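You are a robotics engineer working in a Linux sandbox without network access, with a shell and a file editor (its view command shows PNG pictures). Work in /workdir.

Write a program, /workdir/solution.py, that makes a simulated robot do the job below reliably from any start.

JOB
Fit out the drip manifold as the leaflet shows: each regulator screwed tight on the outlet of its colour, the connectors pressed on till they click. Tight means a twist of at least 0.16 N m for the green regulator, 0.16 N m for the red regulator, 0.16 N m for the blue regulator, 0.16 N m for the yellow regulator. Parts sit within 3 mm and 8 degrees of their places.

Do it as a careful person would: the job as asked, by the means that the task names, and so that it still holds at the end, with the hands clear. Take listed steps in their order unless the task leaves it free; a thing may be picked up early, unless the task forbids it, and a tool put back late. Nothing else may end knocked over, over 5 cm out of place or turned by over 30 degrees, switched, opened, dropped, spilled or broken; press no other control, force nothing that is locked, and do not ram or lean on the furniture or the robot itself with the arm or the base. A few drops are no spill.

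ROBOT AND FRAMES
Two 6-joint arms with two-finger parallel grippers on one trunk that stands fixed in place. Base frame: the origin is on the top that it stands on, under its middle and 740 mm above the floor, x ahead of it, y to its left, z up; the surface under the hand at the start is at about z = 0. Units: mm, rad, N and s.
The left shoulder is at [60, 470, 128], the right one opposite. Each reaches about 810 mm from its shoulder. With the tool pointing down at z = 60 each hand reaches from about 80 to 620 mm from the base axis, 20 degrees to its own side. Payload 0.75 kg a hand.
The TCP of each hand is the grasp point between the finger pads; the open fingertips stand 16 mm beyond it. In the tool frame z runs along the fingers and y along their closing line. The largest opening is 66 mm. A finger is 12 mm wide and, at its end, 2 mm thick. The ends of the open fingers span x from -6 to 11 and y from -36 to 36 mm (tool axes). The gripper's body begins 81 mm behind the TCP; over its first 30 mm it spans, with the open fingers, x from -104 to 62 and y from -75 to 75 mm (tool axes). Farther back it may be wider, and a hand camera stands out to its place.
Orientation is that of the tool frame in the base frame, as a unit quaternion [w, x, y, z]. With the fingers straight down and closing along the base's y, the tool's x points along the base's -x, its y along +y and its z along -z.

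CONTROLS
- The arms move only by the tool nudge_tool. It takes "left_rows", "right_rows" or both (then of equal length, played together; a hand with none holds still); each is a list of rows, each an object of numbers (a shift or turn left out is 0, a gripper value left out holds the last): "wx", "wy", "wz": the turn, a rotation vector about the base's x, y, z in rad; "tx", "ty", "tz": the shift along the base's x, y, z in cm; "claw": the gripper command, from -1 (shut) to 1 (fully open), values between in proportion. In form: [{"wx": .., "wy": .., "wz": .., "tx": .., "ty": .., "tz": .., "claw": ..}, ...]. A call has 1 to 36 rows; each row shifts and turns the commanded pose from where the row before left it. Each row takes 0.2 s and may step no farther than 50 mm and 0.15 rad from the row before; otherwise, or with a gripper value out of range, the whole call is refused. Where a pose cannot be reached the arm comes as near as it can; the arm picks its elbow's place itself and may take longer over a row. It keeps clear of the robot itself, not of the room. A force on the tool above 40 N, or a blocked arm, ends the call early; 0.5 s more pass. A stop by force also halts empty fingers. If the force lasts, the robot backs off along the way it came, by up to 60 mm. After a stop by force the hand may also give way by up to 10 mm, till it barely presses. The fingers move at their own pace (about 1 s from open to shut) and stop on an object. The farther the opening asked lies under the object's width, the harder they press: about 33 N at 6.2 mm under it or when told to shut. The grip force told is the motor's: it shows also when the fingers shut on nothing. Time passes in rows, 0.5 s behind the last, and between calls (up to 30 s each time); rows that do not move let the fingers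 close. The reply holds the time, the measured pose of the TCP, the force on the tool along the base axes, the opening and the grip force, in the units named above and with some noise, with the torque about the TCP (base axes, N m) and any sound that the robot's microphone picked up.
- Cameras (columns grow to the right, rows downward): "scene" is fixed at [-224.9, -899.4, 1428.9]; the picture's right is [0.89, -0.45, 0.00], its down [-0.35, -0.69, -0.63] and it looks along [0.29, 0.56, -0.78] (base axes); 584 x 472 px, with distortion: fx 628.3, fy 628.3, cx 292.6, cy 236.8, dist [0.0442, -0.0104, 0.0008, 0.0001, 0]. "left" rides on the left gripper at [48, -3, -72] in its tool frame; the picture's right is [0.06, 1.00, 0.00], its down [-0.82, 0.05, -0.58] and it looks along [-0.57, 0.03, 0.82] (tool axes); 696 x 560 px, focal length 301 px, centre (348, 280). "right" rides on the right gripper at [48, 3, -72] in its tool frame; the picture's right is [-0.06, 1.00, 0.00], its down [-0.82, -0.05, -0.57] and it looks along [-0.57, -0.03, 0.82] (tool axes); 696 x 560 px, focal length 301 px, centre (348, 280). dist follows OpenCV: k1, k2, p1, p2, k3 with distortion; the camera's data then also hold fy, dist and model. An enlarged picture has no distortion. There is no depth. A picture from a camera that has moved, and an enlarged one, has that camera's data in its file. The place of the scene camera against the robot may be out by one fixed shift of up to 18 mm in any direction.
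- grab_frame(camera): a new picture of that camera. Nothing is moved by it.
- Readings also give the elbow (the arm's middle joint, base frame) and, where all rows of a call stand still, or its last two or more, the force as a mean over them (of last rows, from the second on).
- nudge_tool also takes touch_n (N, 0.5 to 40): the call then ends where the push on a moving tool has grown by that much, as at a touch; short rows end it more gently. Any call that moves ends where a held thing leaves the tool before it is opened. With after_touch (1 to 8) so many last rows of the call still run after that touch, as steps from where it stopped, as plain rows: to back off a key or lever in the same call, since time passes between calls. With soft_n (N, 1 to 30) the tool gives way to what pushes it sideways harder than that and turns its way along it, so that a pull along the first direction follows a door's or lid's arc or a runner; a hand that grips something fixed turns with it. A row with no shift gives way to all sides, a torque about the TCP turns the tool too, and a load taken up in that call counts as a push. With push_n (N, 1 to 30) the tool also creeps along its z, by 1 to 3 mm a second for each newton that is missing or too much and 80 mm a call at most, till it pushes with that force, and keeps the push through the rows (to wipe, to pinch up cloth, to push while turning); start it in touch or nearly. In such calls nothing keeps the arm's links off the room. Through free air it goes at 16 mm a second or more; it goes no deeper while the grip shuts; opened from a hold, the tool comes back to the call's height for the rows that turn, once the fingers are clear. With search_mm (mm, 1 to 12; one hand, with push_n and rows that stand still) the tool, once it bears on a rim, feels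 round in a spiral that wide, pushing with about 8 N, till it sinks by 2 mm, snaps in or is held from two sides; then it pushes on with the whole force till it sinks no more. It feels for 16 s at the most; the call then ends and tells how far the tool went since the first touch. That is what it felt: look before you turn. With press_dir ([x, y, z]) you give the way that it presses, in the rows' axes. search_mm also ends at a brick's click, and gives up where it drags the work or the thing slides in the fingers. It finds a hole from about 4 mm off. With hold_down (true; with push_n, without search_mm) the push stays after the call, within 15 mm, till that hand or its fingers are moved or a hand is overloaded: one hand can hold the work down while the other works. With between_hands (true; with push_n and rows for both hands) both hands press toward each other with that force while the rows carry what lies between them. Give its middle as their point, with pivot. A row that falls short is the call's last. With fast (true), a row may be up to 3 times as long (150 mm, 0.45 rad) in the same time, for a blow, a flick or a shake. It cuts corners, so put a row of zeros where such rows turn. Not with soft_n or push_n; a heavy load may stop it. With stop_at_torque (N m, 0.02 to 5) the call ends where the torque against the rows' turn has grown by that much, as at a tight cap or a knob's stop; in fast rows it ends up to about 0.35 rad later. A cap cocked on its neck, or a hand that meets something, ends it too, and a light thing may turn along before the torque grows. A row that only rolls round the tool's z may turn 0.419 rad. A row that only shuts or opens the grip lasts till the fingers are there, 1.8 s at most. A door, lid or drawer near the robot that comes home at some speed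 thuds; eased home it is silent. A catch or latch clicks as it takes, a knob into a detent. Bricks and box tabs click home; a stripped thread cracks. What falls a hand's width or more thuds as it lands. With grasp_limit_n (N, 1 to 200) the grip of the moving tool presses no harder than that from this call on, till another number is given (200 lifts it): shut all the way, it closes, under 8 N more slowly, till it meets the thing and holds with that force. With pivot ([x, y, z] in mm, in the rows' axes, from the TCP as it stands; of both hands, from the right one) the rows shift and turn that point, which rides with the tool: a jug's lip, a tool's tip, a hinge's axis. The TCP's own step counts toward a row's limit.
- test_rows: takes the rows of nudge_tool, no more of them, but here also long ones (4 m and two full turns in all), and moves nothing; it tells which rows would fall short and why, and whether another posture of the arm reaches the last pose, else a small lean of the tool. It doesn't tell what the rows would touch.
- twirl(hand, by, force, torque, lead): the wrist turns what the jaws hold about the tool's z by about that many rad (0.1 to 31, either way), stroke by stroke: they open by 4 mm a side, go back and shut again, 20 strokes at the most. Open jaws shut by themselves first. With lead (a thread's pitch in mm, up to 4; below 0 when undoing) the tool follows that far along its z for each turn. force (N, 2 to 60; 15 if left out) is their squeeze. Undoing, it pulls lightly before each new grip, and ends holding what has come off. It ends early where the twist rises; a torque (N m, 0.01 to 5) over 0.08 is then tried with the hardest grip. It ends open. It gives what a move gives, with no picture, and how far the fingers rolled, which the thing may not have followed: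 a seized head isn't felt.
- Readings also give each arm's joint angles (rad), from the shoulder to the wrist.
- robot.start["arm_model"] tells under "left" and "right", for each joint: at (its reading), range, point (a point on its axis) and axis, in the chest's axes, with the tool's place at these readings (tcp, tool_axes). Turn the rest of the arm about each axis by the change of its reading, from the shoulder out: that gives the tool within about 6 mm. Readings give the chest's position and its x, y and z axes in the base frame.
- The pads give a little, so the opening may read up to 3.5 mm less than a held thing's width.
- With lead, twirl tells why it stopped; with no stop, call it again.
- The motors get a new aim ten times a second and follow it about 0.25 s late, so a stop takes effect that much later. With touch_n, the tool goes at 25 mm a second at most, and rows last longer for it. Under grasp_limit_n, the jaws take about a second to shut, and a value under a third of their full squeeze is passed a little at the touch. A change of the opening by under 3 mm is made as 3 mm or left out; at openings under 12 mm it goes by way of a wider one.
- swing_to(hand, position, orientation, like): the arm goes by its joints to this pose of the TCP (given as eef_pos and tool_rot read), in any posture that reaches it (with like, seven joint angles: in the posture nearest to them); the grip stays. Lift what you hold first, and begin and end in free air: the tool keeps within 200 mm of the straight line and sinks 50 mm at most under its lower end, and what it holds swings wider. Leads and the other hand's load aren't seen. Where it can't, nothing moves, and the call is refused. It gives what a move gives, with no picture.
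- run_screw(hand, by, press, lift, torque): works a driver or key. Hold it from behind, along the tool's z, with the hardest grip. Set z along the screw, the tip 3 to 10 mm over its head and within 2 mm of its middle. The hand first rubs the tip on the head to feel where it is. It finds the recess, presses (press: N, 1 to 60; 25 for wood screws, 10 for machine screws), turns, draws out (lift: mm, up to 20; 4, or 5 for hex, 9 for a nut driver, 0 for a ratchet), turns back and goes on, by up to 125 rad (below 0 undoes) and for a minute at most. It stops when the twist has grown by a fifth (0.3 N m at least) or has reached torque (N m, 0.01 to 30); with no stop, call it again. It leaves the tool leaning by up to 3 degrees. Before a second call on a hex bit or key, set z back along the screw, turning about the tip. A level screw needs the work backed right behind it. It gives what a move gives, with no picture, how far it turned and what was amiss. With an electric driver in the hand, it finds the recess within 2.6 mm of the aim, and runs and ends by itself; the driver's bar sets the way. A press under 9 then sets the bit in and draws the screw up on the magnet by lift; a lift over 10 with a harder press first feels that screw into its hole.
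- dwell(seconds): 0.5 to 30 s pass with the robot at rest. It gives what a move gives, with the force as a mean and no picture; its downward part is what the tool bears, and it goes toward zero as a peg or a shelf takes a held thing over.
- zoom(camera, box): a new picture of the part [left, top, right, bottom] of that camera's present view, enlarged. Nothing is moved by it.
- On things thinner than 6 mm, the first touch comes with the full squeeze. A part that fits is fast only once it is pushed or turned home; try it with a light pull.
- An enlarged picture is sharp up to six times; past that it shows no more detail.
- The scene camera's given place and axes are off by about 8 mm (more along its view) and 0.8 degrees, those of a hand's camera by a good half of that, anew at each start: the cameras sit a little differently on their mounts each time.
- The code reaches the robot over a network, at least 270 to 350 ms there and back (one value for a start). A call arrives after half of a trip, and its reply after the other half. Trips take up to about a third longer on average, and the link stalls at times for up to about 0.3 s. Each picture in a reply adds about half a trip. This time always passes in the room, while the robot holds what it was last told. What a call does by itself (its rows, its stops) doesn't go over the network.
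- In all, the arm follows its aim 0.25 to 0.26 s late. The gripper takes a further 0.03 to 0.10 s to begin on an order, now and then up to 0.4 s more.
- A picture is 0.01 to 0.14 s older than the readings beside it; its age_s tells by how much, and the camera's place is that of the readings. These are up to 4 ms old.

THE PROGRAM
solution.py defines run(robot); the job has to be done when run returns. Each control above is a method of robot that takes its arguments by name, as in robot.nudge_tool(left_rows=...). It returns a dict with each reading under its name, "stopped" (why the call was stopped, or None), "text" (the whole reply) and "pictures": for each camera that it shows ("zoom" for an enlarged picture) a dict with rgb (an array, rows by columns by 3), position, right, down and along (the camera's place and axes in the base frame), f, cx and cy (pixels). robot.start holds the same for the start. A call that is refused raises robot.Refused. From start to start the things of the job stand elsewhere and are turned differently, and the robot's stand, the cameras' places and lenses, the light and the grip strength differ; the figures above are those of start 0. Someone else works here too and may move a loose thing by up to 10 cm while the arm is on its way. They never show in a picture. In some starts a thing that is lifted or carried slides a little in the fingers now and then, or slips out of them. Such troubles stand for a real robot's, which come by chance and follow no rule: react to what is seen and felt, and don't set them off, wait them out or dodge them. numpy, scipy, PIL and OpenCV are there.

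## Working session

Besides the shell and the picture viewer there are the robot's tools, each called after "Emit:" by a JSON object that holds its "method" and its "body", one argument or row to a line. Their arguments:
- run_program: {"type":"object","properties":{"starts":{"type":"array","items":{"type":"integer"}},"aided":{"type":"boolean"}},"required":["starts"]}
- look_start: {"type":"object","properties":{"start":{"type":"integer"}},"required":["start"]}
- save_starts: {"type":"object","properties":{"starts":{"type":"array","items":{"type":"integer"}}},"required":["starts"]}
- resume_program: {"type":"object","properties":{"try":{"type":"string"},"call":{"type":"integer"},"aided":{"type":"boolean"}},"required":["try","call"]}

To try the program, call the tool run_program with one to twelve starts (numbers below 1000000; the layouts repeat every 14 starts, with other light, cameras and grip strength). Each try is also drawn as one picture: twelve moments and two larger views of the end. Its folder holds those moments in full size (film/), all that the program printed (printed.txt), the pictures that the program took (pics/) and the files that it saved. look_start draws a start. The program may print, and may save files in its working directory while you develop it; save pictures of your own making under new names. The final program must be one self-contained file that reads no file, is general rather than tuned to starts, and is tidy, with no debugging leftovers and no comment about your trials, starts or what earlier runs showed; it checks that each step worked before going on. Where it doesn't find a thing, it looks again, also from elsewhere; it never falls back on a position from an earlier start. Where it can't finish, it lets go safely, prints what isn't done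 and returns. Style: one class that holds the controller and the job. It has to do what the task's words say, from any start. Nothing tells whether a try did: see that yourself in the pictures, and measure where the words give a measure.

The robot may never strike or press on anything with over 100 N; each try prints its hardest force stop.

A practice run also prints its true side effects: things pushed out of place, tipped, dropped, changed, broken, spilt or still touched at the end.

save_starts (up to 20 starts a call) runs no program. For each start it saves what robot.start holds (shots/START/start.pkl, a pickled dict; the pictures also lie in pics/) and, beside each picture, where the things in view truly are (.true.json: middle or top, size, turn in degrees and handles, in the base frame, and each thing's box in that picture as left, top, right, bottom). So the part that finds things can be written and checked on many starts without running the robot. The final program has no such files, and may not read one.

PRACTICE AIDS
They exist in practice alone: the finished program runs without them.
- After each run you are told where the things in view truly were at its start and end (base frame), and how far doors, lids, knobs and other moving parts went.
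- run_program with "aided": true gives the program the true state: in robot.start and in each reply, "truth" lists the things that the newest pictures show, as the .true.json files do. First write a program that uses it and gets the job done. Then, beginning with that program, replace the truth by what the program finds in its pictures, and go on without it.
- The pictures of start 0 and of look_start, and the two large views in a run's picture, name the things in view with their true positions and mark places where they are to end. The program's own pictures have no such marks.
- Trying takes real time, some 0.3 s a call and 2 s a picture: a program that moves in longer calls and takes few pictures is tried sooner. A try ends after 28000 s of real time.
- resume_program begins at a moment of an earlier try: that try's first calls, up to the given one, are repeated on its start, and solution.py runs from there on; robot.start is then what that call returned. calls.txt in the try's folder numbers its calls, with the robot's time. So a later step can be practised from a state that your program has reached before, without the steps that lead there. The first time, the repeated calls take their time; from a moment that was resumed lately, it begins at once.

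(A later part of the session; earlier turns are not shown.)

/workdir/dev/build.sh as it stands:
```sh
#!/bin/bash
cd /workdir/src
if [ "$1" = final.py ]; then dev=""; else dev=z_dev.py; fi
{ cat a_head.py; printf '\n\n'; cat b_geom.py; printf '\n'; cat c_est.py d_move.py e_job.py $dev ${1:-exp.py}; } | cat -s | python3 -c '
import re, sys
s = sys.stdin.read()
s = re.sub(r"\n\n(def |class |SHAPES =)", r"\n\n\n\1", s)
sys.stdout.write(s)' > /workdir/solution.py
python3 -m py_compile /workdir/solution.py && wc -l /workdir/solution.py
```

```bash
cd /workdir; cat src/e_job.py
```

```text
    # ---- taking a part ----

    def stands(self, part):
        return self.pose(part).axes[2, 2] > 0.85

    def overreach(self, hand, part, index):
        """Above 0 where an outlet is too far for this hand, and nearer to the other."""
        kind = KINDS[part.kind]
        wrist = self.outlet(index) + (kind.mouth + kind.tips + TIP + WRIST + 25) * UP
        own, other = (length(wrist - self.shoulder(side)) for side in (hand, OTHER[hand]))
        return own - max(STRETCH, other)

    def standing_grips(self, part):
        """The ways to grip a standing part, each with its cost: best along its axis."""
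        kind, pose = KINDS[part.kind], self.pose(part)
        axis = pose.axes[:, 2]
        for (lean, cost), yaw in product(((0, 0), (0.35, 18), (-0.35, 18), (0.6, 21), (-0.6, 21)), YAWS):
            yield Record(point=np.array([kind.offset, 0, TIP - 4]), width=kind.width, opening=kind.width + 22,
                         goal=pose.origin + (kind.tips + 4) * axis + 2 * abs(lean) * UP,
                         axes=between(UP, axis) @ downward(yaw) @ turn(lean * EYE[1]),
                         cost=cost + 3 * abs(yaw))

    def lying_grips(self, part, foot, axis):
        """The ways to grip a lying part, each with its cost: best round its body, leaning toward its top."""
        kind, radius = KINDS[part.kind], part.shape.radius
        holds = (max(kind.tips, 7), kind.width, 0, 22, 0), (*kind.hold, 16, 12)
        leans, sways = (LEAN, 0.3, 0, -0.4), (0, 0.3, -0.3, 0.6, -0.6)
        for (height, width, across, spare, cost), yaw, lean, sway in product(holds, (0, np.pi), leans, sways):
            dip = ((width + spare) / 2 + 2) * np.sin(abs(sway))
            depth = min(radius / 2, (radius - 2.5 - dip) / np.cos(sway))
            if lean != LEAN or yaw + across > 0:
                cost += 15 + 8 * abs(lean) + yaw / 3
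            axes = downward(np.arctan2(axis[1], axis[0]) + across + yaw) @ turn(lean * EYE[1])
            if depth > 2:
                yield Record(point=np.array([3.0, 0, TIP - depth]), width=width, opening=width + spare,
                             goal=foot + height * axis, cost=cost + 15 * abs(sway),
                             axes=turn(sway * unit(np.cross(UP, axes[:, 1]))) @ axes)

    def grips(self, hand, part):
        axis = self.pose(part).axes[:, 2]
        if self.stands(part):
            grips = list(self.standing_grips(part))
        else:
            grips = list(self.lying_grips(part, self.middle(part, 0), axis))
            if part.kind in REVERSIBLE:
                grips += self.lying_grips(part, self.middle(part, 1), -axis)
        return [Record(hand=hand, **vars(grip)) for grip in grips]

    def best_grip(self, part, index):
        """The easiest grip on a part, by the nearer hand unless only the other reaches the outlet."""
        options = []
        for hand, side in HANDS.items():
            extra = 6 * (self.overreach(hand, part, index) > 0) - side * self.outlet(index)[1] / 100
            for option in self.grips(hand, part):
                option.cost += extra
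                options.append(option)
        return self.easiest(options, but=part)

    def same_grip(self, grip, part):
        """That grip, on the part as it is now believed to be."""
        return min(self.grips(grip.hand, part), key=lambda option: length(option.axes - grip.axes)
                   + abs(option.width - grip.width) + length(option.goal - grip.goal) / 200)

    def foremost(self, part, index):
        """The part itself or, where it is hemmed in, a neighbour that is easier to take away."""
        grip = self.best_grip(part, index)
        if grip.room > 5 and grip.cost < 25:
            return part
        crowd = [other for other in self.parts if other.known and other.outlet is None and other.picks < 2
                 and length(self.middle(other) - self.middle(part)) < 90]
        return max([part] + crowd, key=lambda other: self.best_grip(other, index).merit)

    def level_with(self, part, grip):
        """The goal of a grip, raised till the fingertips are level with the top of the part."""
        ends = self.middle(part, 0)[2], self.middle(part, 1)[2]
        top = max(ends) + part.shape.radius * length(self.pose(part).axes[:2, 2])
        return grip.goal + UP * (top - (grip.goal + grip.axes @ (TIP * UP - grip.point))[2])

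    def make_out(self, hand, part):
        """Fit a loose part in a close-up; one that lies is tried anew, either way round."""
        favour = 0.2 if self.stands(part) else 0.03
        if not self.inspect(hand, part, self.rival_poses(part), [3, 3, 3, 0.12, 0.12, 0.1], favour):
            part.known = False
            raise Mishap("the %s isn't where it was" % part.kind)

    def hover(self, part, index):
        """Bring a hand over a part till a look from there bears out the grip chosen; gives that."""
        for _ in range(3):
            grip = self.best_grip(part, index)
            if grip.room < -8:
                raise Mishap("the hands can't get at the %s" % part.kind)
            self.park(OTHER[grip.hand])
            origin = self.level_with(part, grip) + 32 * UP - grip.axes @ grip.point
            self.travel(grip.hand, origin, grip.axes, grip.opening)
            self.doubt(part, [2, 2, 0, 0, 0, 0])
            self.take_stock(self.picture(grip.hand))
            if part.match < GOOD_MATCH or not self.stands(part):
                self.make_out(grip.hand, part)
            same = self.same_grip(grip, part)
            room = self.clearance(same.goal - same.axes @ same.point, same.axes, same.opening, part)
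            unchanged = length(same.goal - grip.goal) < 15 and length(same.axes - grip.axes) < 0.4
            if unchanged and room > min(8, grip.room - 3):
                return same
        raise Mishap("the %s doesn't stay put" % part.kind)

    def pick(self, part, index):
        """Come down round a part and grip it."""
        part.picks += 1
        grip = self.hover(part, index)
        hand = grip.hand
        self.approach(hand, grip.point, self.level_with(part, grip), grip.axes, 0.55)
        self.doubt(part, [0.5, 0.5, 0, 0, 0, 0])
        self.make_out(hand, part)
        grip, before = self.same_grip(grip, part), grip
        if length(grip.axes - before.axes) > 0.4:
            raise Mishap("the %s lies otherwise than it seemed" % part.kind)
        level = self.level_with(part, grip)
        self.close_in(hand, grip.point, level, grip.axes, 3)
        if level[2] > grip.goal[2] + 15:
            self.lower(hand, grip.point, grip.goal + 10 * UP, grip.axes, 12)
        self.close_in(hand, grip.point, grip.goal, grip.axes, 1.0)
        if self.lower(hand, grip.point, grip.goal, grip.axes) > 3:
            raise Mishap("the fingers don't get down to the %s" % part.kind)
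        self.grasp(part, grip)

    def shut(self, hand, width, squeeze):
        """Shut the fingers; tells whether they stop at about this width."""
        for _ in range(3):
            self.set_opening(hand, 0, grasp_limit_n=squeeze)
            if self.gap(hand) < width + 4:
                break
        return 0.6 * width < self.gap(hand) < width + 4

    def grasp(self, part, grip):
        if part.kind in REVERSIBLE and self.pose(part).axes[:, 2] @ grip.axes[:, 2] > 0:
            self.shift(part, *self.reversed_pose(part))
        arm, pose = self.arms[grip.hand], self.pose(part)
        if not self.shut(grip.hand, grip.width, KINDS[part.kind].squeeze):
            part.known = False
            raise Mishap("the fingers don't hold the %s" % part.kind)
        tool = self.tool(grip.hand)
        centred = pose.origin - tool.axes[:, 1] * ((grip.goal - tool.origin) @ tool.axes[:, 1])
        part.hand, part.clicked, part.finds, arm.held, arm.tries = grip.hand, False, [], part, 0
        self.put(part, centred, pose.axes, [1, 0.7, 1, 0.02, 0.03, 0.001])

    # ---- carrying it ----

    def check_hold(self, hand, doubt):
        """See how the held part sits in the fingers now: it may have slid or tipped."""
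        part, tool = self.arms[hand].held, self.tool(hand)
        if self.gap(hand) < 6:
            raise Mishap("the %s has left the fingers" % part.kind)
        pose, pads = self.pose(part), tool.origin + 0.8 * TIP * tool.axes[:, 2]
        tips = [turn(angle * tool.axes[:, 1]) for angle in (0, 0.15, -0.15, 0.3, -0.3, 0.5, -0.5)]
        poses = [(pads + tip @ (pose.origin - pads) - slide * UP, tip @ pose.axes)
                 for tip in tips for slide in (-5, 0, 4, 8, 13)]
        self.doubt(part, doubt * np.array([0.7, 0.2, 0.7, 0.005, 0.02, 0]))
        self.inspect(hand, part, poses, [2, 0.7, 2, 0.03, 0.07, 0.001])

    def carried(self, hand, axes, way):
        """The held part's foot in the tool's frame, and the nearest orientation that points it this way.

        A collar needn't be quite upright where that takes a great lean: it falls flat by itself.
        """
        part = self.arms[hand].held
        lean = rotvec(between(axes @ self.tool(hand).axes.T @ self.pose(part).axes[:, 2], way))
        if part.kind == "collar" and way is UP and length(lean) > 0.45:
            lean = 0.45 * unit(lean)
        return self.state[part.slot][:3].copy(), turn(lean) @ axes

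    def slant(self, hand):
        """The angle between the held part's axis and the tool's."""
        axis = self.pose(self.arms[hand].held).axes[:, 2]
        return np.arccos(np.clip(-self.tool(hand).axes[:, 2] @ axis, -1, 1))

    def line_up(self, hand, goal, base, way, aside):
        """Bring the held part's foot just over the goal, which each look may correct."""
        gap = self.gap(hand)
        point, axes = self.carried(hand, base, way)
        self.travel(hand, goal() + 32 * UP - axes @ point, axes)
        for doubt, share in ((1.5, 0.5), (0.5, 0)):
            slant = self.slant(hand)
            self.check_hold(hand, doubt)
            if abs(self.slant(hand) - slant) > 0.2 or self.gap(hand) < 0.65 * gap:
                raise Mishap("the %s has slid in the fingers" % self.arms[hand].held.kind)
            point, axes = self.carried(hand, base, way)
            if share:
                self.approach(hand, point, goal(), axes, share)
        self.close_in(hand, point, goal(), axes, aside)
        return point, axes

    def release(self, hand):
        """Count the held part as being left where it is."""
        part = self.arms[hand].held
        pose = self.pose(part)
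        part.hand = self.arms[hand].held = None
        self.put(part, pose.origin, pose.axes, [1, 1, 1.5, 0.03, 0.03, 0.001])

    def withdraw(self, hand, part):
        """Open the fingers and lift them off the part."""
        self.open_fingers(hand, KINDS[part.kind].width + 24)
        self.rise(hand, self.middle(part, 1)[2] + part.shape.radius * (not self.stands(part)) + TIP + 15)

    def resting_way(self, hand, base):
        """Which way the held part is to point as it is set down from this orientation of the tool.

        One that is held crosswise is laid as flat as a lean of the tool allows.
        """
        if self.slant(hand) < np.pi / 2 - LEAN + 0.2:
            return UP
        axis = base @ self.tool(hand).axes.T @ self.pose(self.arms[hand].held).axes[:, 2]
        slope = min(np.arcsin(np.clip(axis[2], -1, 1)) + LEAN, 0)
        return np.cos(slope) * unit(axis * [1, 1, 0]) + np.sin(slope) * UP

    def free_spot(self, hand, wanted):
        """Where to set the held part down: where both hands reach it if it is wanted, or else aside."""
        arm, side = self.arms[hand], HANDS[hand]
        part, x, options = arm.held, self.pose(self.manifold).origin[0] - 138, []
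        for yaw in YAWS:
            way = self.resting_way(hand, downward(yaw))
            point, axes = self.carried(hand, downward(yaw), way)
            height = part.shape.radius * length(way[:2]) + part.shape.height * max(-way[2], 0)
            across = (0, 30, -30, 60, -60, 130, 200) if way is UP and wanted else (230, 170, 290, 110, 50)
            for number, y in enumerate(np.roll(across, -arm.tries)):
                goal = np.array([x, side * y, height])
                axis = np.linspace(goal, goal + part.shape.height * way, 3)
                room = self.room(axis, part) - part.shape.radius
                spot = Record(hand=hand, point=point, axes=axes, base=downward(yaw), way=way, goal=goal,
                              opening=KINDS[part.kind].width + 24,
                              cost=3 * abs(yaw) + number + 3 * max(20 - room, 0))
                if way is not UP:
                    again = next(self.lying_grips(part, goal, unit(way * [1, 1, 0])))
                    spot.cost += 20 - self.easiest([Record(hand=hand, **vars(again))], but=part).room
                options.append(spot)
        return self.easiest(options, but=part)

    def set_down(self, hand, wanted=True):
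        """Stand the held part on the table, or lay it there so that it can be taken with a lean."""
        part, spot = self.arms[hand].held, self.free_spot(hand, wanted)
        self.arms[hand].tries += 1
        self.park(OTHER[hand])
        point, axes = self.line_up(hand, lambda: spot.goal, spot.base, spot.way, 4)
        if self.lower(hand, point, spot.goal - UP, axes, 4) > 11:
            raise Mishap("the %s doesn't get down to the table" % part.kind)
        self.release(hand)
        x, y, _ = self.pose(part).origin
        if spot.way is UP:
            self.put(part, np.array([x, y, 0]), EYE, [1.5, 1.5, 0.5, 0.001, 0.001, 0.001])
        else:
            self.put(part, np.array([x, y, part.shape.radius]), between(UP, unit(spot.way * [1, 1, 0])),
                     [4, 4, 1, 0.04, 0.04, 0.1])
        self.withdraw(hand, part)
        self.make_out(hand, part)

    # ---- fitting it ----

    def offset(self, part, index):
        """How far a part is beside an outlet's axis and above its seat there, and its tilt."""
        pose = self.pose(part)
        offset = pose.origin - self.outlet(index)
        return length(offset[:2]), offset[2] - KINDS[part.kind].seat, np.arccos(min(1, pose.axes[2, 2]))

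    def is_on(self, part, index, leeway):
        aside, above, tilt = self.offset(part, index)
        return aside < 3.5 and -4 < above < leeway and tilt < 0.17

    def is_next(self, part, index):
        """Whether this outlet is ready for the part."""
        fitted = sum(other.outlet == index for other in self.parts)
        colour = KINDS[part.kind].colour or self.outlet_colours[index]
        return part.outlet is None and fitted == list(KINDS).index(part.kind) and part.colour == colour

    def settle(self, part, index):
        """Count a part as fitted; from now on it rides on the manifold."""
        part.outlet = index
        seat = self.outlet(index) + KINDS[part.kind].seat * UP
        self.put(part, seat, EYE, [0.6, 0.6, 0.7, 0.015, 0.015, 0.001])

    def require_manifold(self):
        if self.manifold_lost:
            raise Mishap("the manifold isn't where it was")

    def centre_on(self, hand, part):
        """Set the open fingers square round a part that stands on an outlet."""
        kind, tool = KINDS[part.kind], self.tool(hand)
        point, axes = np.array([0, 0, TIP + kind.tips]), between(tool.axes[:, 2], -UP) @ tool.axes
        foot = self.pose(part).origin
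        for _ in range(4):
            miss = self.miss(hand, point, foot)
            if abs(miss[2]) > 4:
                self.glide(hand, [(foot - axes @ point, axes)], 4)
            elif length(miss[:2]) > 1.2 or length(self.tool(hand).axes[:2, 2]) > 0.025:
                self.sink(hand, point, foot, axes, 0)

    def stroke(self, hand, part, way):
        """Turn a regulator on (way 1) or off (-1) as far as the wrist goes; tells whether it got tight."""
        self.open_fingers(hand, KINDS[part.kind].width + 14)
        self.play(hand, self.roll_rows(hand, -way * STROKE - self.rolled(hand)))
        self.doubt(self.manifold, [1, 1, 0, 0, 0, 0.004])
        self.doubt(part, [1, 1, 1.5, 0.01, 0.01, 0])
        self.inspect(hand, part)
        self.require_manifold()
        self.centre_on(hand, part)
        if not self.shut(hand, KINDS[part.kind].width, 10 if way > 0 else 200):
            raise Mishap("the fingers don't hold the regulator")
        if way < 0:
            self.play(hand, self.roll_rows(hand, -2 * STROKE, lead=PITCH))
        elif self.nudge(hand, self.roll_rows(hand, 2 * STROKE - 0.4, lead=PITCH), stop_at_torque=SNUG):
            self.set_opening(hand, 0, grasp_limit_n=200)
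            rows = self.roll_rows(hand, min(1.0, STROKE - self.rolled(hand)), 0.03, PITCH)
            return "torque" in (self.nudge(hand, rows, stop_at_torque=TIGHT) or "")
        return False

    def screw(self, hand, part, index):
        """Screw on a regulator that stands on its thread; one that jams too high is backed off."""
        turned = 0
        for _ in range(18):
            turned += 1
            if self.stroke(hand, part, 1):
                self.open_fingers(hand, KINDS[part.kind].width + 14)
                self.doubt(self.manifold, [1, 1, 0, 0, 0, 0.004])
                self.inspect_outlet(hand, part, index)
                self.require_manifold()
                if self.is_on(part, index, KINDS[part.kind].leeway):
                    return True
                for _ in range(min(turned, 6)):
                    self.stroke(hand, part, -1)
                turned = 0
        return False

    def press(self, hand):
        """Push the held connector home; tells whether it has clicked."""
        part = self.arms[hand].held
        for force in (26, 30, 30):
            if not part.clicked:
                self.push(hand, force)
        self.push(hand, 2)
        return part.clicked

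    def fasten(self, hand, index):
        """Make fast the held part, which is on an outlet, let go and see that it sits."""
        part = self.arms[hand].held
        if part.kind == "connector" and not self.press(hand):
            raise Mishap("the connector doesn't click")
        if part.kind == "regulator":
            self.nudge(hand, [{"tz": -0.2}] * 4, touch_n=3)
        self.release(hand)
        fast = part.kind != "regulator" or self.screw(hand, part, index)
        self.withdraw(hand, part)
        self.doubt(self.manifold, [0.7, 0.7, 0, 0, 0, 0.003])
        seen = self.inspect_outlet(hand, part, index)
        sits = seen and self.is_on(part, index, KINDS[part.kind].leeway)
        if not (fast and sits and (part.clicked or part.kind != "connector")):
            part.known = seen
            raise Mishap("the %s doesn't sit on its outlet" % part.kind)
        self.settle(part, index)

    def mount(self, hand, index):
        """Put the held part on an outlet."""
        kind = KINDS[self.arms[hand].held.kind]
        self.arms[hand].tries += 1
        self.park(OTHER[hand])
        point, axes = self.line_up(hand, lambda: self.outlet(index) + kind.mouth * UP, downward(0), UP, 0.8)
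        self.require_manifold()
        short = self.lower(hand, point, self.outlet(index) + kind.rest * UP, axes)
        if kind.rest + short > kind.entered:
            raise Mishap("the %s doesn't go onto its outlet" % self.arms[hand].held.kind)
        self.fasten(hand, index)

    # ---- the job ----

    def choose(self, index):
        """The next part for this outlet: one in a hand, or else the nearest; the missing are sought first."""
        if not any(arm.held for arm in self.arms.values()):
            for part in self.parts:
                if not part.known and part.searches < 3:
                    self.search(part)
                if part.known:
                    part.searches = 0
        parts = [part for part in self.parts if part.known and self.is_next(part, index)]
        if not parts:
            raise Mishap("the part for it isn't to be found")
        return min(parts, key=lambda part: (not part.hand, part.picks > 6,
                                            length(self.pose(part).origin - self.outlet(index))))

    def can_mount(self, part, index):
        """Whether a part is held squarely round its body, by a hand that reaches the outlet."""
        return (self.overreach(part.hand, part, index) <= 0 and self.arms[part.hand].tries < 2
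                and self.slant(part.hand) < 0.25 and self.gap(part.hand) > 0.6 * KINDS[part.kind].width)

    def advance(self, part, index):
        """Take a part one step nearer to sitting on its outlet."""
        kind = KINDS[part.kind]
        if part.hand:
            if self.can_mount(part, index):
                self.mount(part.hand, index)
            else:
                self.set_down(part.hand)
        elif (part.clicked or part.kind in ("strainer", "collar")) and self.is_on(part, index, kind.leeway):
            self.settle(part, index)
        elif part.kind in ("regulator", "connector") and self.is_on(part, index, kind.rest - kind.seat + 4):
            self.pick(part, index)
            self.fasten(part.hand, index)
        else:
            self.pick(self.foremost(part, index), index)

    def recover(self):
        """After a mishap: see whether a held part is still held, and get the hands clear."""
        self.now = self.robot.dwell(seconds=1.5)
        for hand, arm in self.arms.items():
            part = arm.held
            if part and (self.gap(hand) < 6 or part.clicked):
                self.release(hand)
                part.known = part.clicked
            for _ in range(2):
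                with suppress(Mishap):
                    if not arm.held:
                        self.set_opening(hand, max(self.gap(hand), 50))
                    self.rise(hand, 200)

    def persist(self, step, *arguments, tries=3):
        """Repeat a step till it tells that it is done, recovering from each mishap."""
        reason = "it takes too many tries"
        for _ in range(tries):
            try:
                if step(*arguments):
                    return
            except Mishap as mishap:
                reason = str(mishap)
                self.recover()
        raise Unfinished(reason)

    def fit_next(self, index):
        """One step toward the next part being on this outlet; tells whether it now is."""
        if self.manifold_lost:
            self.find_manifold()
        for hand, arm in self.arms.items():
            if arm.held and not self.is_next(arm.held, index):
                self.set_down(hand, wanted=False)
        part = self.choose(index)
        self.advance(part, index)
        return part.outlet is not None

    def clear(self, hand):
        """Set down what a hand still holds, and take it away from the work."""
        if self.arms[hand].held:
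            self.set_down(hand, wanted=False)
        self.park(hand)
        return True

    def clear_hands(self):
        for hand in sorted(HANDS, key=lambda hand: not self.arms[hand].held):
            try:
                self.persist(self.clear, hand)
            except Unfinished as reason:
                print("Not done: clearing the %s hand: %s." % (hand, reason))
                self.let_go(hand)

    def let_go(self, hand):
        """The last resort: lower a held part till it bears on something, and open the fingers."""
        if self.arms[hand].held:
            with suppress(Mishap):
                self.nudge(hand, [{"tz": -1.0}] * 30, touch_n=TOUCH)
                self.release(hand)
                self.set_opening(hand, 66)
                self.rise(hand, 200)

    def work(self):
        """Do the leaflet's steps in their order, each on all outlets, the inner ones first."""
        try:
            self.persist(self.survey)
        except Unfinished as reason:
            print("Nothing is done: %s." % reason)
            return
        outlets = sorted(range(len(OUTLETS)), key=lambda index: abs(self.outlet(index)[1] - self.chest[1]))
        for kind in KINDS:
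            for index in list(outlets):
                try:
                    self.persist(self.fit_next, index, tries=24)
                except Unfinished as reason:
                    colour = self.outlet_colours[index]
                    print("Not done: the %s outlet, from its %s on: %s." % (colour, kind, reason))
                    outlets.remove(index)
                    self.clear_hands()
        self.clear_hands()
```

```bash
cd /workdir; SRC=src_v7 python3 dev/t30.py 015_start22 023_start44 2>&1 | tail; cat src/survey.py src/full.py; cat src/z_dev.py; cp -r src src_v8; dev/build.sh survey.py
```

```text
015_start22 4 3 6 cpu 14
023_start44 7 7 4 cpu 11
   ODD collar red True [ 441.4  -240.12    4.79] [0.13 0.   0.99]


def run(robot):
    f = Dev(robot); t = time.process_time()
    f.persist(f.survey)
    M = f.pose(f.manifold)
    for p in f.parts:
        P = f.pose(p); o = (P.origin - M.origin) @ M.axes + [280, 0, 9]
        f.log('FOUND', p.kind, p.colour, p.known, o, P.axes[:, 2])
        row = {'strainer': 245, 'regulator': 320, 'collar': -240, 'connector': -305}[p.kind]
        if not p.known or P.axes[2, 2] < 0.995 or abs(o[1] - row) > 6 or abs((o[0] - 195) % 70 - 35) > 6 or abs(o[2] - 9) > 2.5:
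            print('ODD', p.kind, p.colour, p.known, o, P.axes[:, 2])
    print('cpu %.0f t %.0f' % (time.process_time() - t, f.now['t']))


def run(robot):
    f = Dev(robot)
    try:
        f.work()
    finally:
        print('fitted', sum(p.outlet is not None for p in f.parts))


# ======== development harness ========
import os, pickle, time, sys
np.set_printoptions(precision=2, suppress=True, linewidth=170)
cv2.setNumThreads(1)


LOG = open('log.txt', 'a')


class Tap:
    def __init__(self, robot):
        self._r = robot; self.start = robot.start; self.Refused = robot.Refused; self.n = 0
        self._f = open('tape.pkl', 'wb'); self._dump('start', {}, robot.start)

    def _dump(self, name, kw, reply):
        slim = dict(reply) if isinstance(reply, dict) else reply
        if isinstance(slim, dict) and 'pictures' in slim:
            slim['pictures'] = {k: {**v, 'rgb': cv2.imencode('.png', v['rgb'], [cv2.IMWRITE_PNG_COMPRESSION, 1])[1]} for k, v in slim['pictures'].items()}
        pickle.dump((name, kw, slim), self._f); self._f.flush()

    def __getattr__(self, name):
        def call(**kw):
            self.n += 1
            try:
                reply = getattr(self._r, name)(**kw)
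            except self.Refused as e:
                self._dump(name, kw, str(e)); print('REFUSED', self.n, name, e); raise
            self._dump(name, kw, reply)
            return reply
        return call


class Dev(ManifoldFitter):
    OVERLAY = True
    def __init__(self, robot):
        pickle.dump(robot.start, open('start.pk', 'wb')); super().__init__(Tap(robot))

    def log(self, *a):
        print('[%d %.0f]' % (self.robot.n, self.now['t']), *a, file=LOG, flush=True)

    def fit(self, view, things):
        t = time.process_time(); contours = super().fit(view, things); t = time.process_time() - t
        if len(things) == 1 and things[0] is not self.manifold:
            self.log('   try', things[0].kind, things[0].colour, '%.2f' % things[0].match, self.pose(things[0]).origin)
        else:
            self.log('  fit', view.hand, ' '.join('%s%.2f' % (c.thing.kind[:3] if c.thing else 'fin', c.match) for c in contours), 'cpu %.2f' % t)
        if self.OVERLAY:
            cam = self.camera(view); im = view.__dict__.setdefault('drawn', view.rgb.copy())
            for c in contours:
                for u in self.edge_term(cam, c).pixels[::2]:
                    cv2.circle(im, tuple(np.round(u * 16).astype(int)), 12, (0, 255, 255) if c.match > GOOD_MATCH else (255, 0, 255), -1, cv2.LINE_AA, 4)
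            os.makedirs('ov', exist_ok=True); cv2.imwrite('ov/%04d.jpg' % self.robot.n, im[..., ::-1])
        return contours

    def save(self, name):
        pickle.dump((self.robot.n, {k: v for k, v in vars(self).items() if k != 'robot'}), open(name + '.ck', 'wb'))
        self.log('checkpoint', name)

    @classmethod
    def resume(cls, robot, path):
        self = cls.__new__(cls); n, d, start = (*pickle.load(open(path, 'rb')), None)[:3]; vars(self).update(d)
        if 'left_eef_pos' in robot.start: self.now = robot.start
        self.robot = Tap(robot); self.robot.n = n; open('first.txt', 'w').write(str(n))
        self.robot.start = pickle.load(open(os.path.dirname(path) + '/start.pk', 'rb')); pickle.dump(self.robot.start, open('start.pk', 'wb'))
        for p in self.parts: p.shape = SHAPES[p.kind]; vars(p).setdefault('finds', []); vars(p).setdefault('picks', 0)
        vars(self).setdefault('manifold_lost', False); self.outlet_colours = tuple(self.outlet_colours)
        for p in self.robot.start['pictures'].values():
            if p['rgb'].ndim < 3: p['rgb'] = cv2.imdecode(p['rgb'], 1)
        return self

    def glide(self, hand, poses, pace=30.0, opening=None):
        a = poses[-1][0] - self.tool(hand).origin
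        try:
            super().glide(hand, poses, pace, opening)
        finally:
            tool = self.tool(hand)
            self.log('    glide', hand[0], a, '->', poses[-1][0] - tool.origin, rotvec(poses[-1][1] @ tool.axes.T) * 57.3, 'F', self.now[hand + '_contact_force'], self.now['stopped'] or '')

    def nudge(self, hand, rows, **kw):
        before = self.reading(hand); tool = self.tool(hand); rolled = self.rolled(hand)
        stop = super().nudge(hand, rows, **kw)
        extra = {k: v for k, v in self.now.items() if v and not k.startswith(('left', 'right', 'chest', 'text', 'pictures', 'stop')) and k != 't'}
        if extra or stop: self.log('  NOTE', extra, (stop or '')[:90])
        if kw.keys() & {'stop_at_torque', 'push_n', 'touch_n'} or (len(rows) > 3 and abs(rows[0].get('wz', 0)) > 0.02 and not rows[0].get('tx')):
            now = self.tool(hand)
            self.log('    nudge', hand[0], kw, 'roll %.2f>%.2f' % (rolled, self.rolled(hand)), 'moved', now.origin - tool.origin, 'tilt', now.axes[:2, 2] * 57.3,
                     'F', self.now[hand + '_contact_force'], 'T', self.now[hand + '_ft_torque'][2], 'gap', self.gap(hand))
        return stop

    def set_opening(self, hand, opening, **kw):
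        z = self.tool(hand).origin; stop = super().set_opening(hand, opening, **kw)
        self.log('    grip', hand[0], opening, '->', self.gap(hand), self.now[hand + '_finger_force'], self.tool(hand).origin - z)
        return stop

    def check_hold(self, hand, doubt):
        p = self.arms[hand].held
        try:
            super().check_hold(hand, doubt)
        finally:
            self.log('  hold', self.state[p.slot][:3], (self.tool(hand).axes.T @ self.pose(p).axes)[:2, 2] * 57.3, 'gap', self.gap(hand), '%.2f' % p.match)

    def persist(self, step, *arguments, tries=3):
        def logged(*a):
            self.save('step_%d' % self.robot.n)
            try:
                return step(*a)
            except Mishap as mishap:
                self.log('MISHAP', mishap); self.save('mishap_%d' % self.robot.n); raise
        super().persist(logged, *arguments, tries=tries)

    def inspect_outlet(self, hand, part, index):
        seen = super().inspect_outlet(hand, part, index)
        self.log('RESULT', part.kind, index, np.array(self.offset(part, index)) * [1, 1, 57.3], '%.2f' % part.match, seen)
        return seen

    def lower(self, hand, point, goal, axes, step=5.0):
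        short = super().lower(hand, point, goal, axes, step); self.log('  lowered %.1f' % short, self.miss(hand, point, goal)); return short

    def try_patch(self, view, part, pixel, free):
        super().try_patch(view, part, pixel, free)
        self.log('   patch', part.kind, part.colour, pixel, part.known, *([self.pose(part).origin, self.pose(part).axes[:, 2]] if part.known else []))

    def free_spot(self, hand, wanted):
        s = super().free_spot(hand, wanted); self.log('  spot', s.goal, s.way, 'tool z', s.axes[:, 2], 'room %.1f' % s.room); return s

    def is_evident(self, view, part):
        e = super().is_evident(view, part); self.log('  evident', e); return e

    def best_grip(self, part, index):
        t = time.process_time(); g = super().best_grip(part, index)
        self.log('  best grip', g.hand, 'x', g.axes[:, 0], 'y', g.axes[:, 1], g.width, 'room %.1f cost %.1f cpu %.2f' % (g.room, g.cost, time.process_time() - t))
        return g

    def pick(self, part, index):
        self.log('PICK', part.kind, part.colour, self.pose(part).origin, self.pose(part).axes[:, 2], 'for', index)
        super().pick(part, index)
        self.log('  picked', part.hand, self.state[part.slot][:3], (self.tool(part.hand).axes.T @ self.pose(part).axes)[:2, 2] * 57.3)

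    def mount(self, hand, index):
        self.log('MOUNT', hand, index, self.outlet(index))
        super().mount(hand, index)

    def set_down(self, hand, wanted=True):
        self.log('SET DOWN', hand, 'slant %.2f' % self.slant(hand), wanted)
        super().set_down(hand, wanted)

    def search(self, part):
        self.log('SEARCH', part.kind, part.colour, self.pose(part).origin)
        super().search(part)
        self.log('  searched', part.known, self.pose(part).origin, self.pose(part).axes[:, 2])

    def centre_on(self, hand, part):
        index = min(range(4), key=lambda i: length(self.outlet(i) - self.pose(part).origin))
        self.log('  stroke', np.array(self.offset(part, index)) * [1, 1, 57.3], '%.2f' % part.match, 'miss', self.miss(hand, np.array([0, 0, TIP + 31]), self.pose(part).origin), self.tool(hand).axes[:2, 2] * 57.3)
        super().centre_on(hand, part)

    def report(self):
        for h in HANDS: print(h, self.state[self.arms[h].slot] * np.r_[[57.3] * 8, [1] * 6, [57.3] * 3, 1, 1, 1, [57.3] * 3])
        M = self.pose(self.manifold); print('manifold', M.origin, rotvec(M.axes), self.outlet_colours)
        for p in self.parts: print(p.kind, p.colour, p.known, (self.pose(p).origin - M.origin) @ M.axes + [280, 0, 9], '%.1f' % np.degrees(np.arccos(min(1, self.pose(p).axes[2, 2]))))

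    def nearest(self, kind, place, colour=None):
        return min((p for p in self.parts if p.kind == kind and p.known and p.outlet is None and colour in (None, p.colour)), key=lambda p: length(self.pose(p).origin - place))
1992 /workdir/solution.py
```

```bash
cd /workdir; V=1 python3 dev/t30.py 015_start22 2>&1 | grep -n -B14 -A3 'patch collar' | tail -90
```

```text
15-   try connector dark 0.53 [ 238.26 -350.23    0.66]
16-   try connector dark 0.57 [ 232.41 -351.83   -1.68]
17-   try connector dark 0.56 [ 231.8  -338.3    -1.42]
18-   try connector dark 0.36 [ 219.57 -313.62   36.92]
19-   try connector dark 0.70 [ 229.84 -336.9     9.  ]
20-   patch connector dark [230. 129.] True [ 229.84 -336.9     9.  ] [ 0. -0.  1.]
21-   try regulator red 0.16 [ 228.07 -263.87    9.  ]
22-   try regulator red 0.22 [ 242.58 -256.95  -11.06]
23-   try regulator red 0.31 [ 215.64 -265.71  -11.06]
24-   try regulator red 0.34 [ 225.93 -279.87  -11.06]
25-   try regulator red 0.28 [ 225.93 -251.54  -11.06]
26-   patch regulator red [318. 117.] False
27-   try collar red 0.72 [ 230.38 -271.45    8.99]
28-   try collar red 0.91 [ 229.87 -272.35    8.98]
29:   patch collar red [318. 117.] True [ 229.87 -272.35    8.98] [-0.  0.  1.]
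30-   try regulator red 0.23 [ 347.88 -261.11    9.  ]
31-   try regulator red 0.36 [ 373.12 -271.47  -11.06]
32-   try regulator red 0.35 [ 373.12 -253.96  -11.06]
33-   try regulator red 0.22 [ 323.22 -262.71   43.26]
34-   try regulator red 0.26 [ 328.29 -243.78   43.26]
35-   patch regulator red [335. 255.] False
36-   try collar red 0.67 [ 370.   -270.74    8.99]
37-   try collar red 0.93 [ 369.62 -272.18    8.99]
38:   patch collar red [335. 255.] True [ 369.62 -272.18    8.99] [-0. -0.  1.]
39-   try regulator red 0.23 [ 289.95 -261.47    9.  ]
40-   try regulator red 0.29 [ 309.99 -254.35  -11.06]
41-   try regulator red 0.25 [ 309.99 -271.86  -11.06]
42-   try regulator red 0.27 [ 293.34 -248.94  -11.06]
43-   try regulator red 0.25 [ 293.34 -277.27  -11.06]
44-   patch regulator red [329. 197.] False
45-   try collar red 0.76 [ 300.32 -271.18    8.99]
46-   try collar red 0.88 [ 299.77 -272.27    8.99]
47:   patch collar red [329. 197.] True [ 299.77 -272.27    8.99] [-0. -0.  1.]
48-   try regulator red 0.19 [ 410.13 -261.89    9.  ]
49-   try regulator red 0.23 [ 440.93 -254.81  -11.06]
50-   try regulator red 0.19 [ 440.93 -272.32  -11.06]
51-   try regulator red 0.18 [ 396.1  -244.64   43.26]
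52-   try regulator red 0.32 [ 391.03 -263.57   43.26]
53-   patch regulator red [339. 304.] False
54-   try collar red 0.60 [ 440.39 -271.03    8.99]
55-   try collar red 0.97 [ 441.22 -271.13    4.04]
56-   try collar red 0.39 [ 439.66 -272.08    9.  ]
57-   try collar red 0.64 [ 445.72 -272.7    -2.05]
58-   try collar red 0.66 [ 441.69 -271.27    3.12]
59-   try collar red 0.62 [ 441.93 -270.82    2.01]
60-   try collar red 0.85 [ 444.85 -271.33   13.63]
61:   patch collar red [339. 304.] True [ 444.85 -271.33   13.63] [-0.98  0.11  0.17]
62-   try connector dark 0.87 [ 368.71 -335.19    9.  ]
63-   patch connector dark [275. 264.] False
64-   try connector dark 0.24 [ 244.29 -208.52   27.  ]
```

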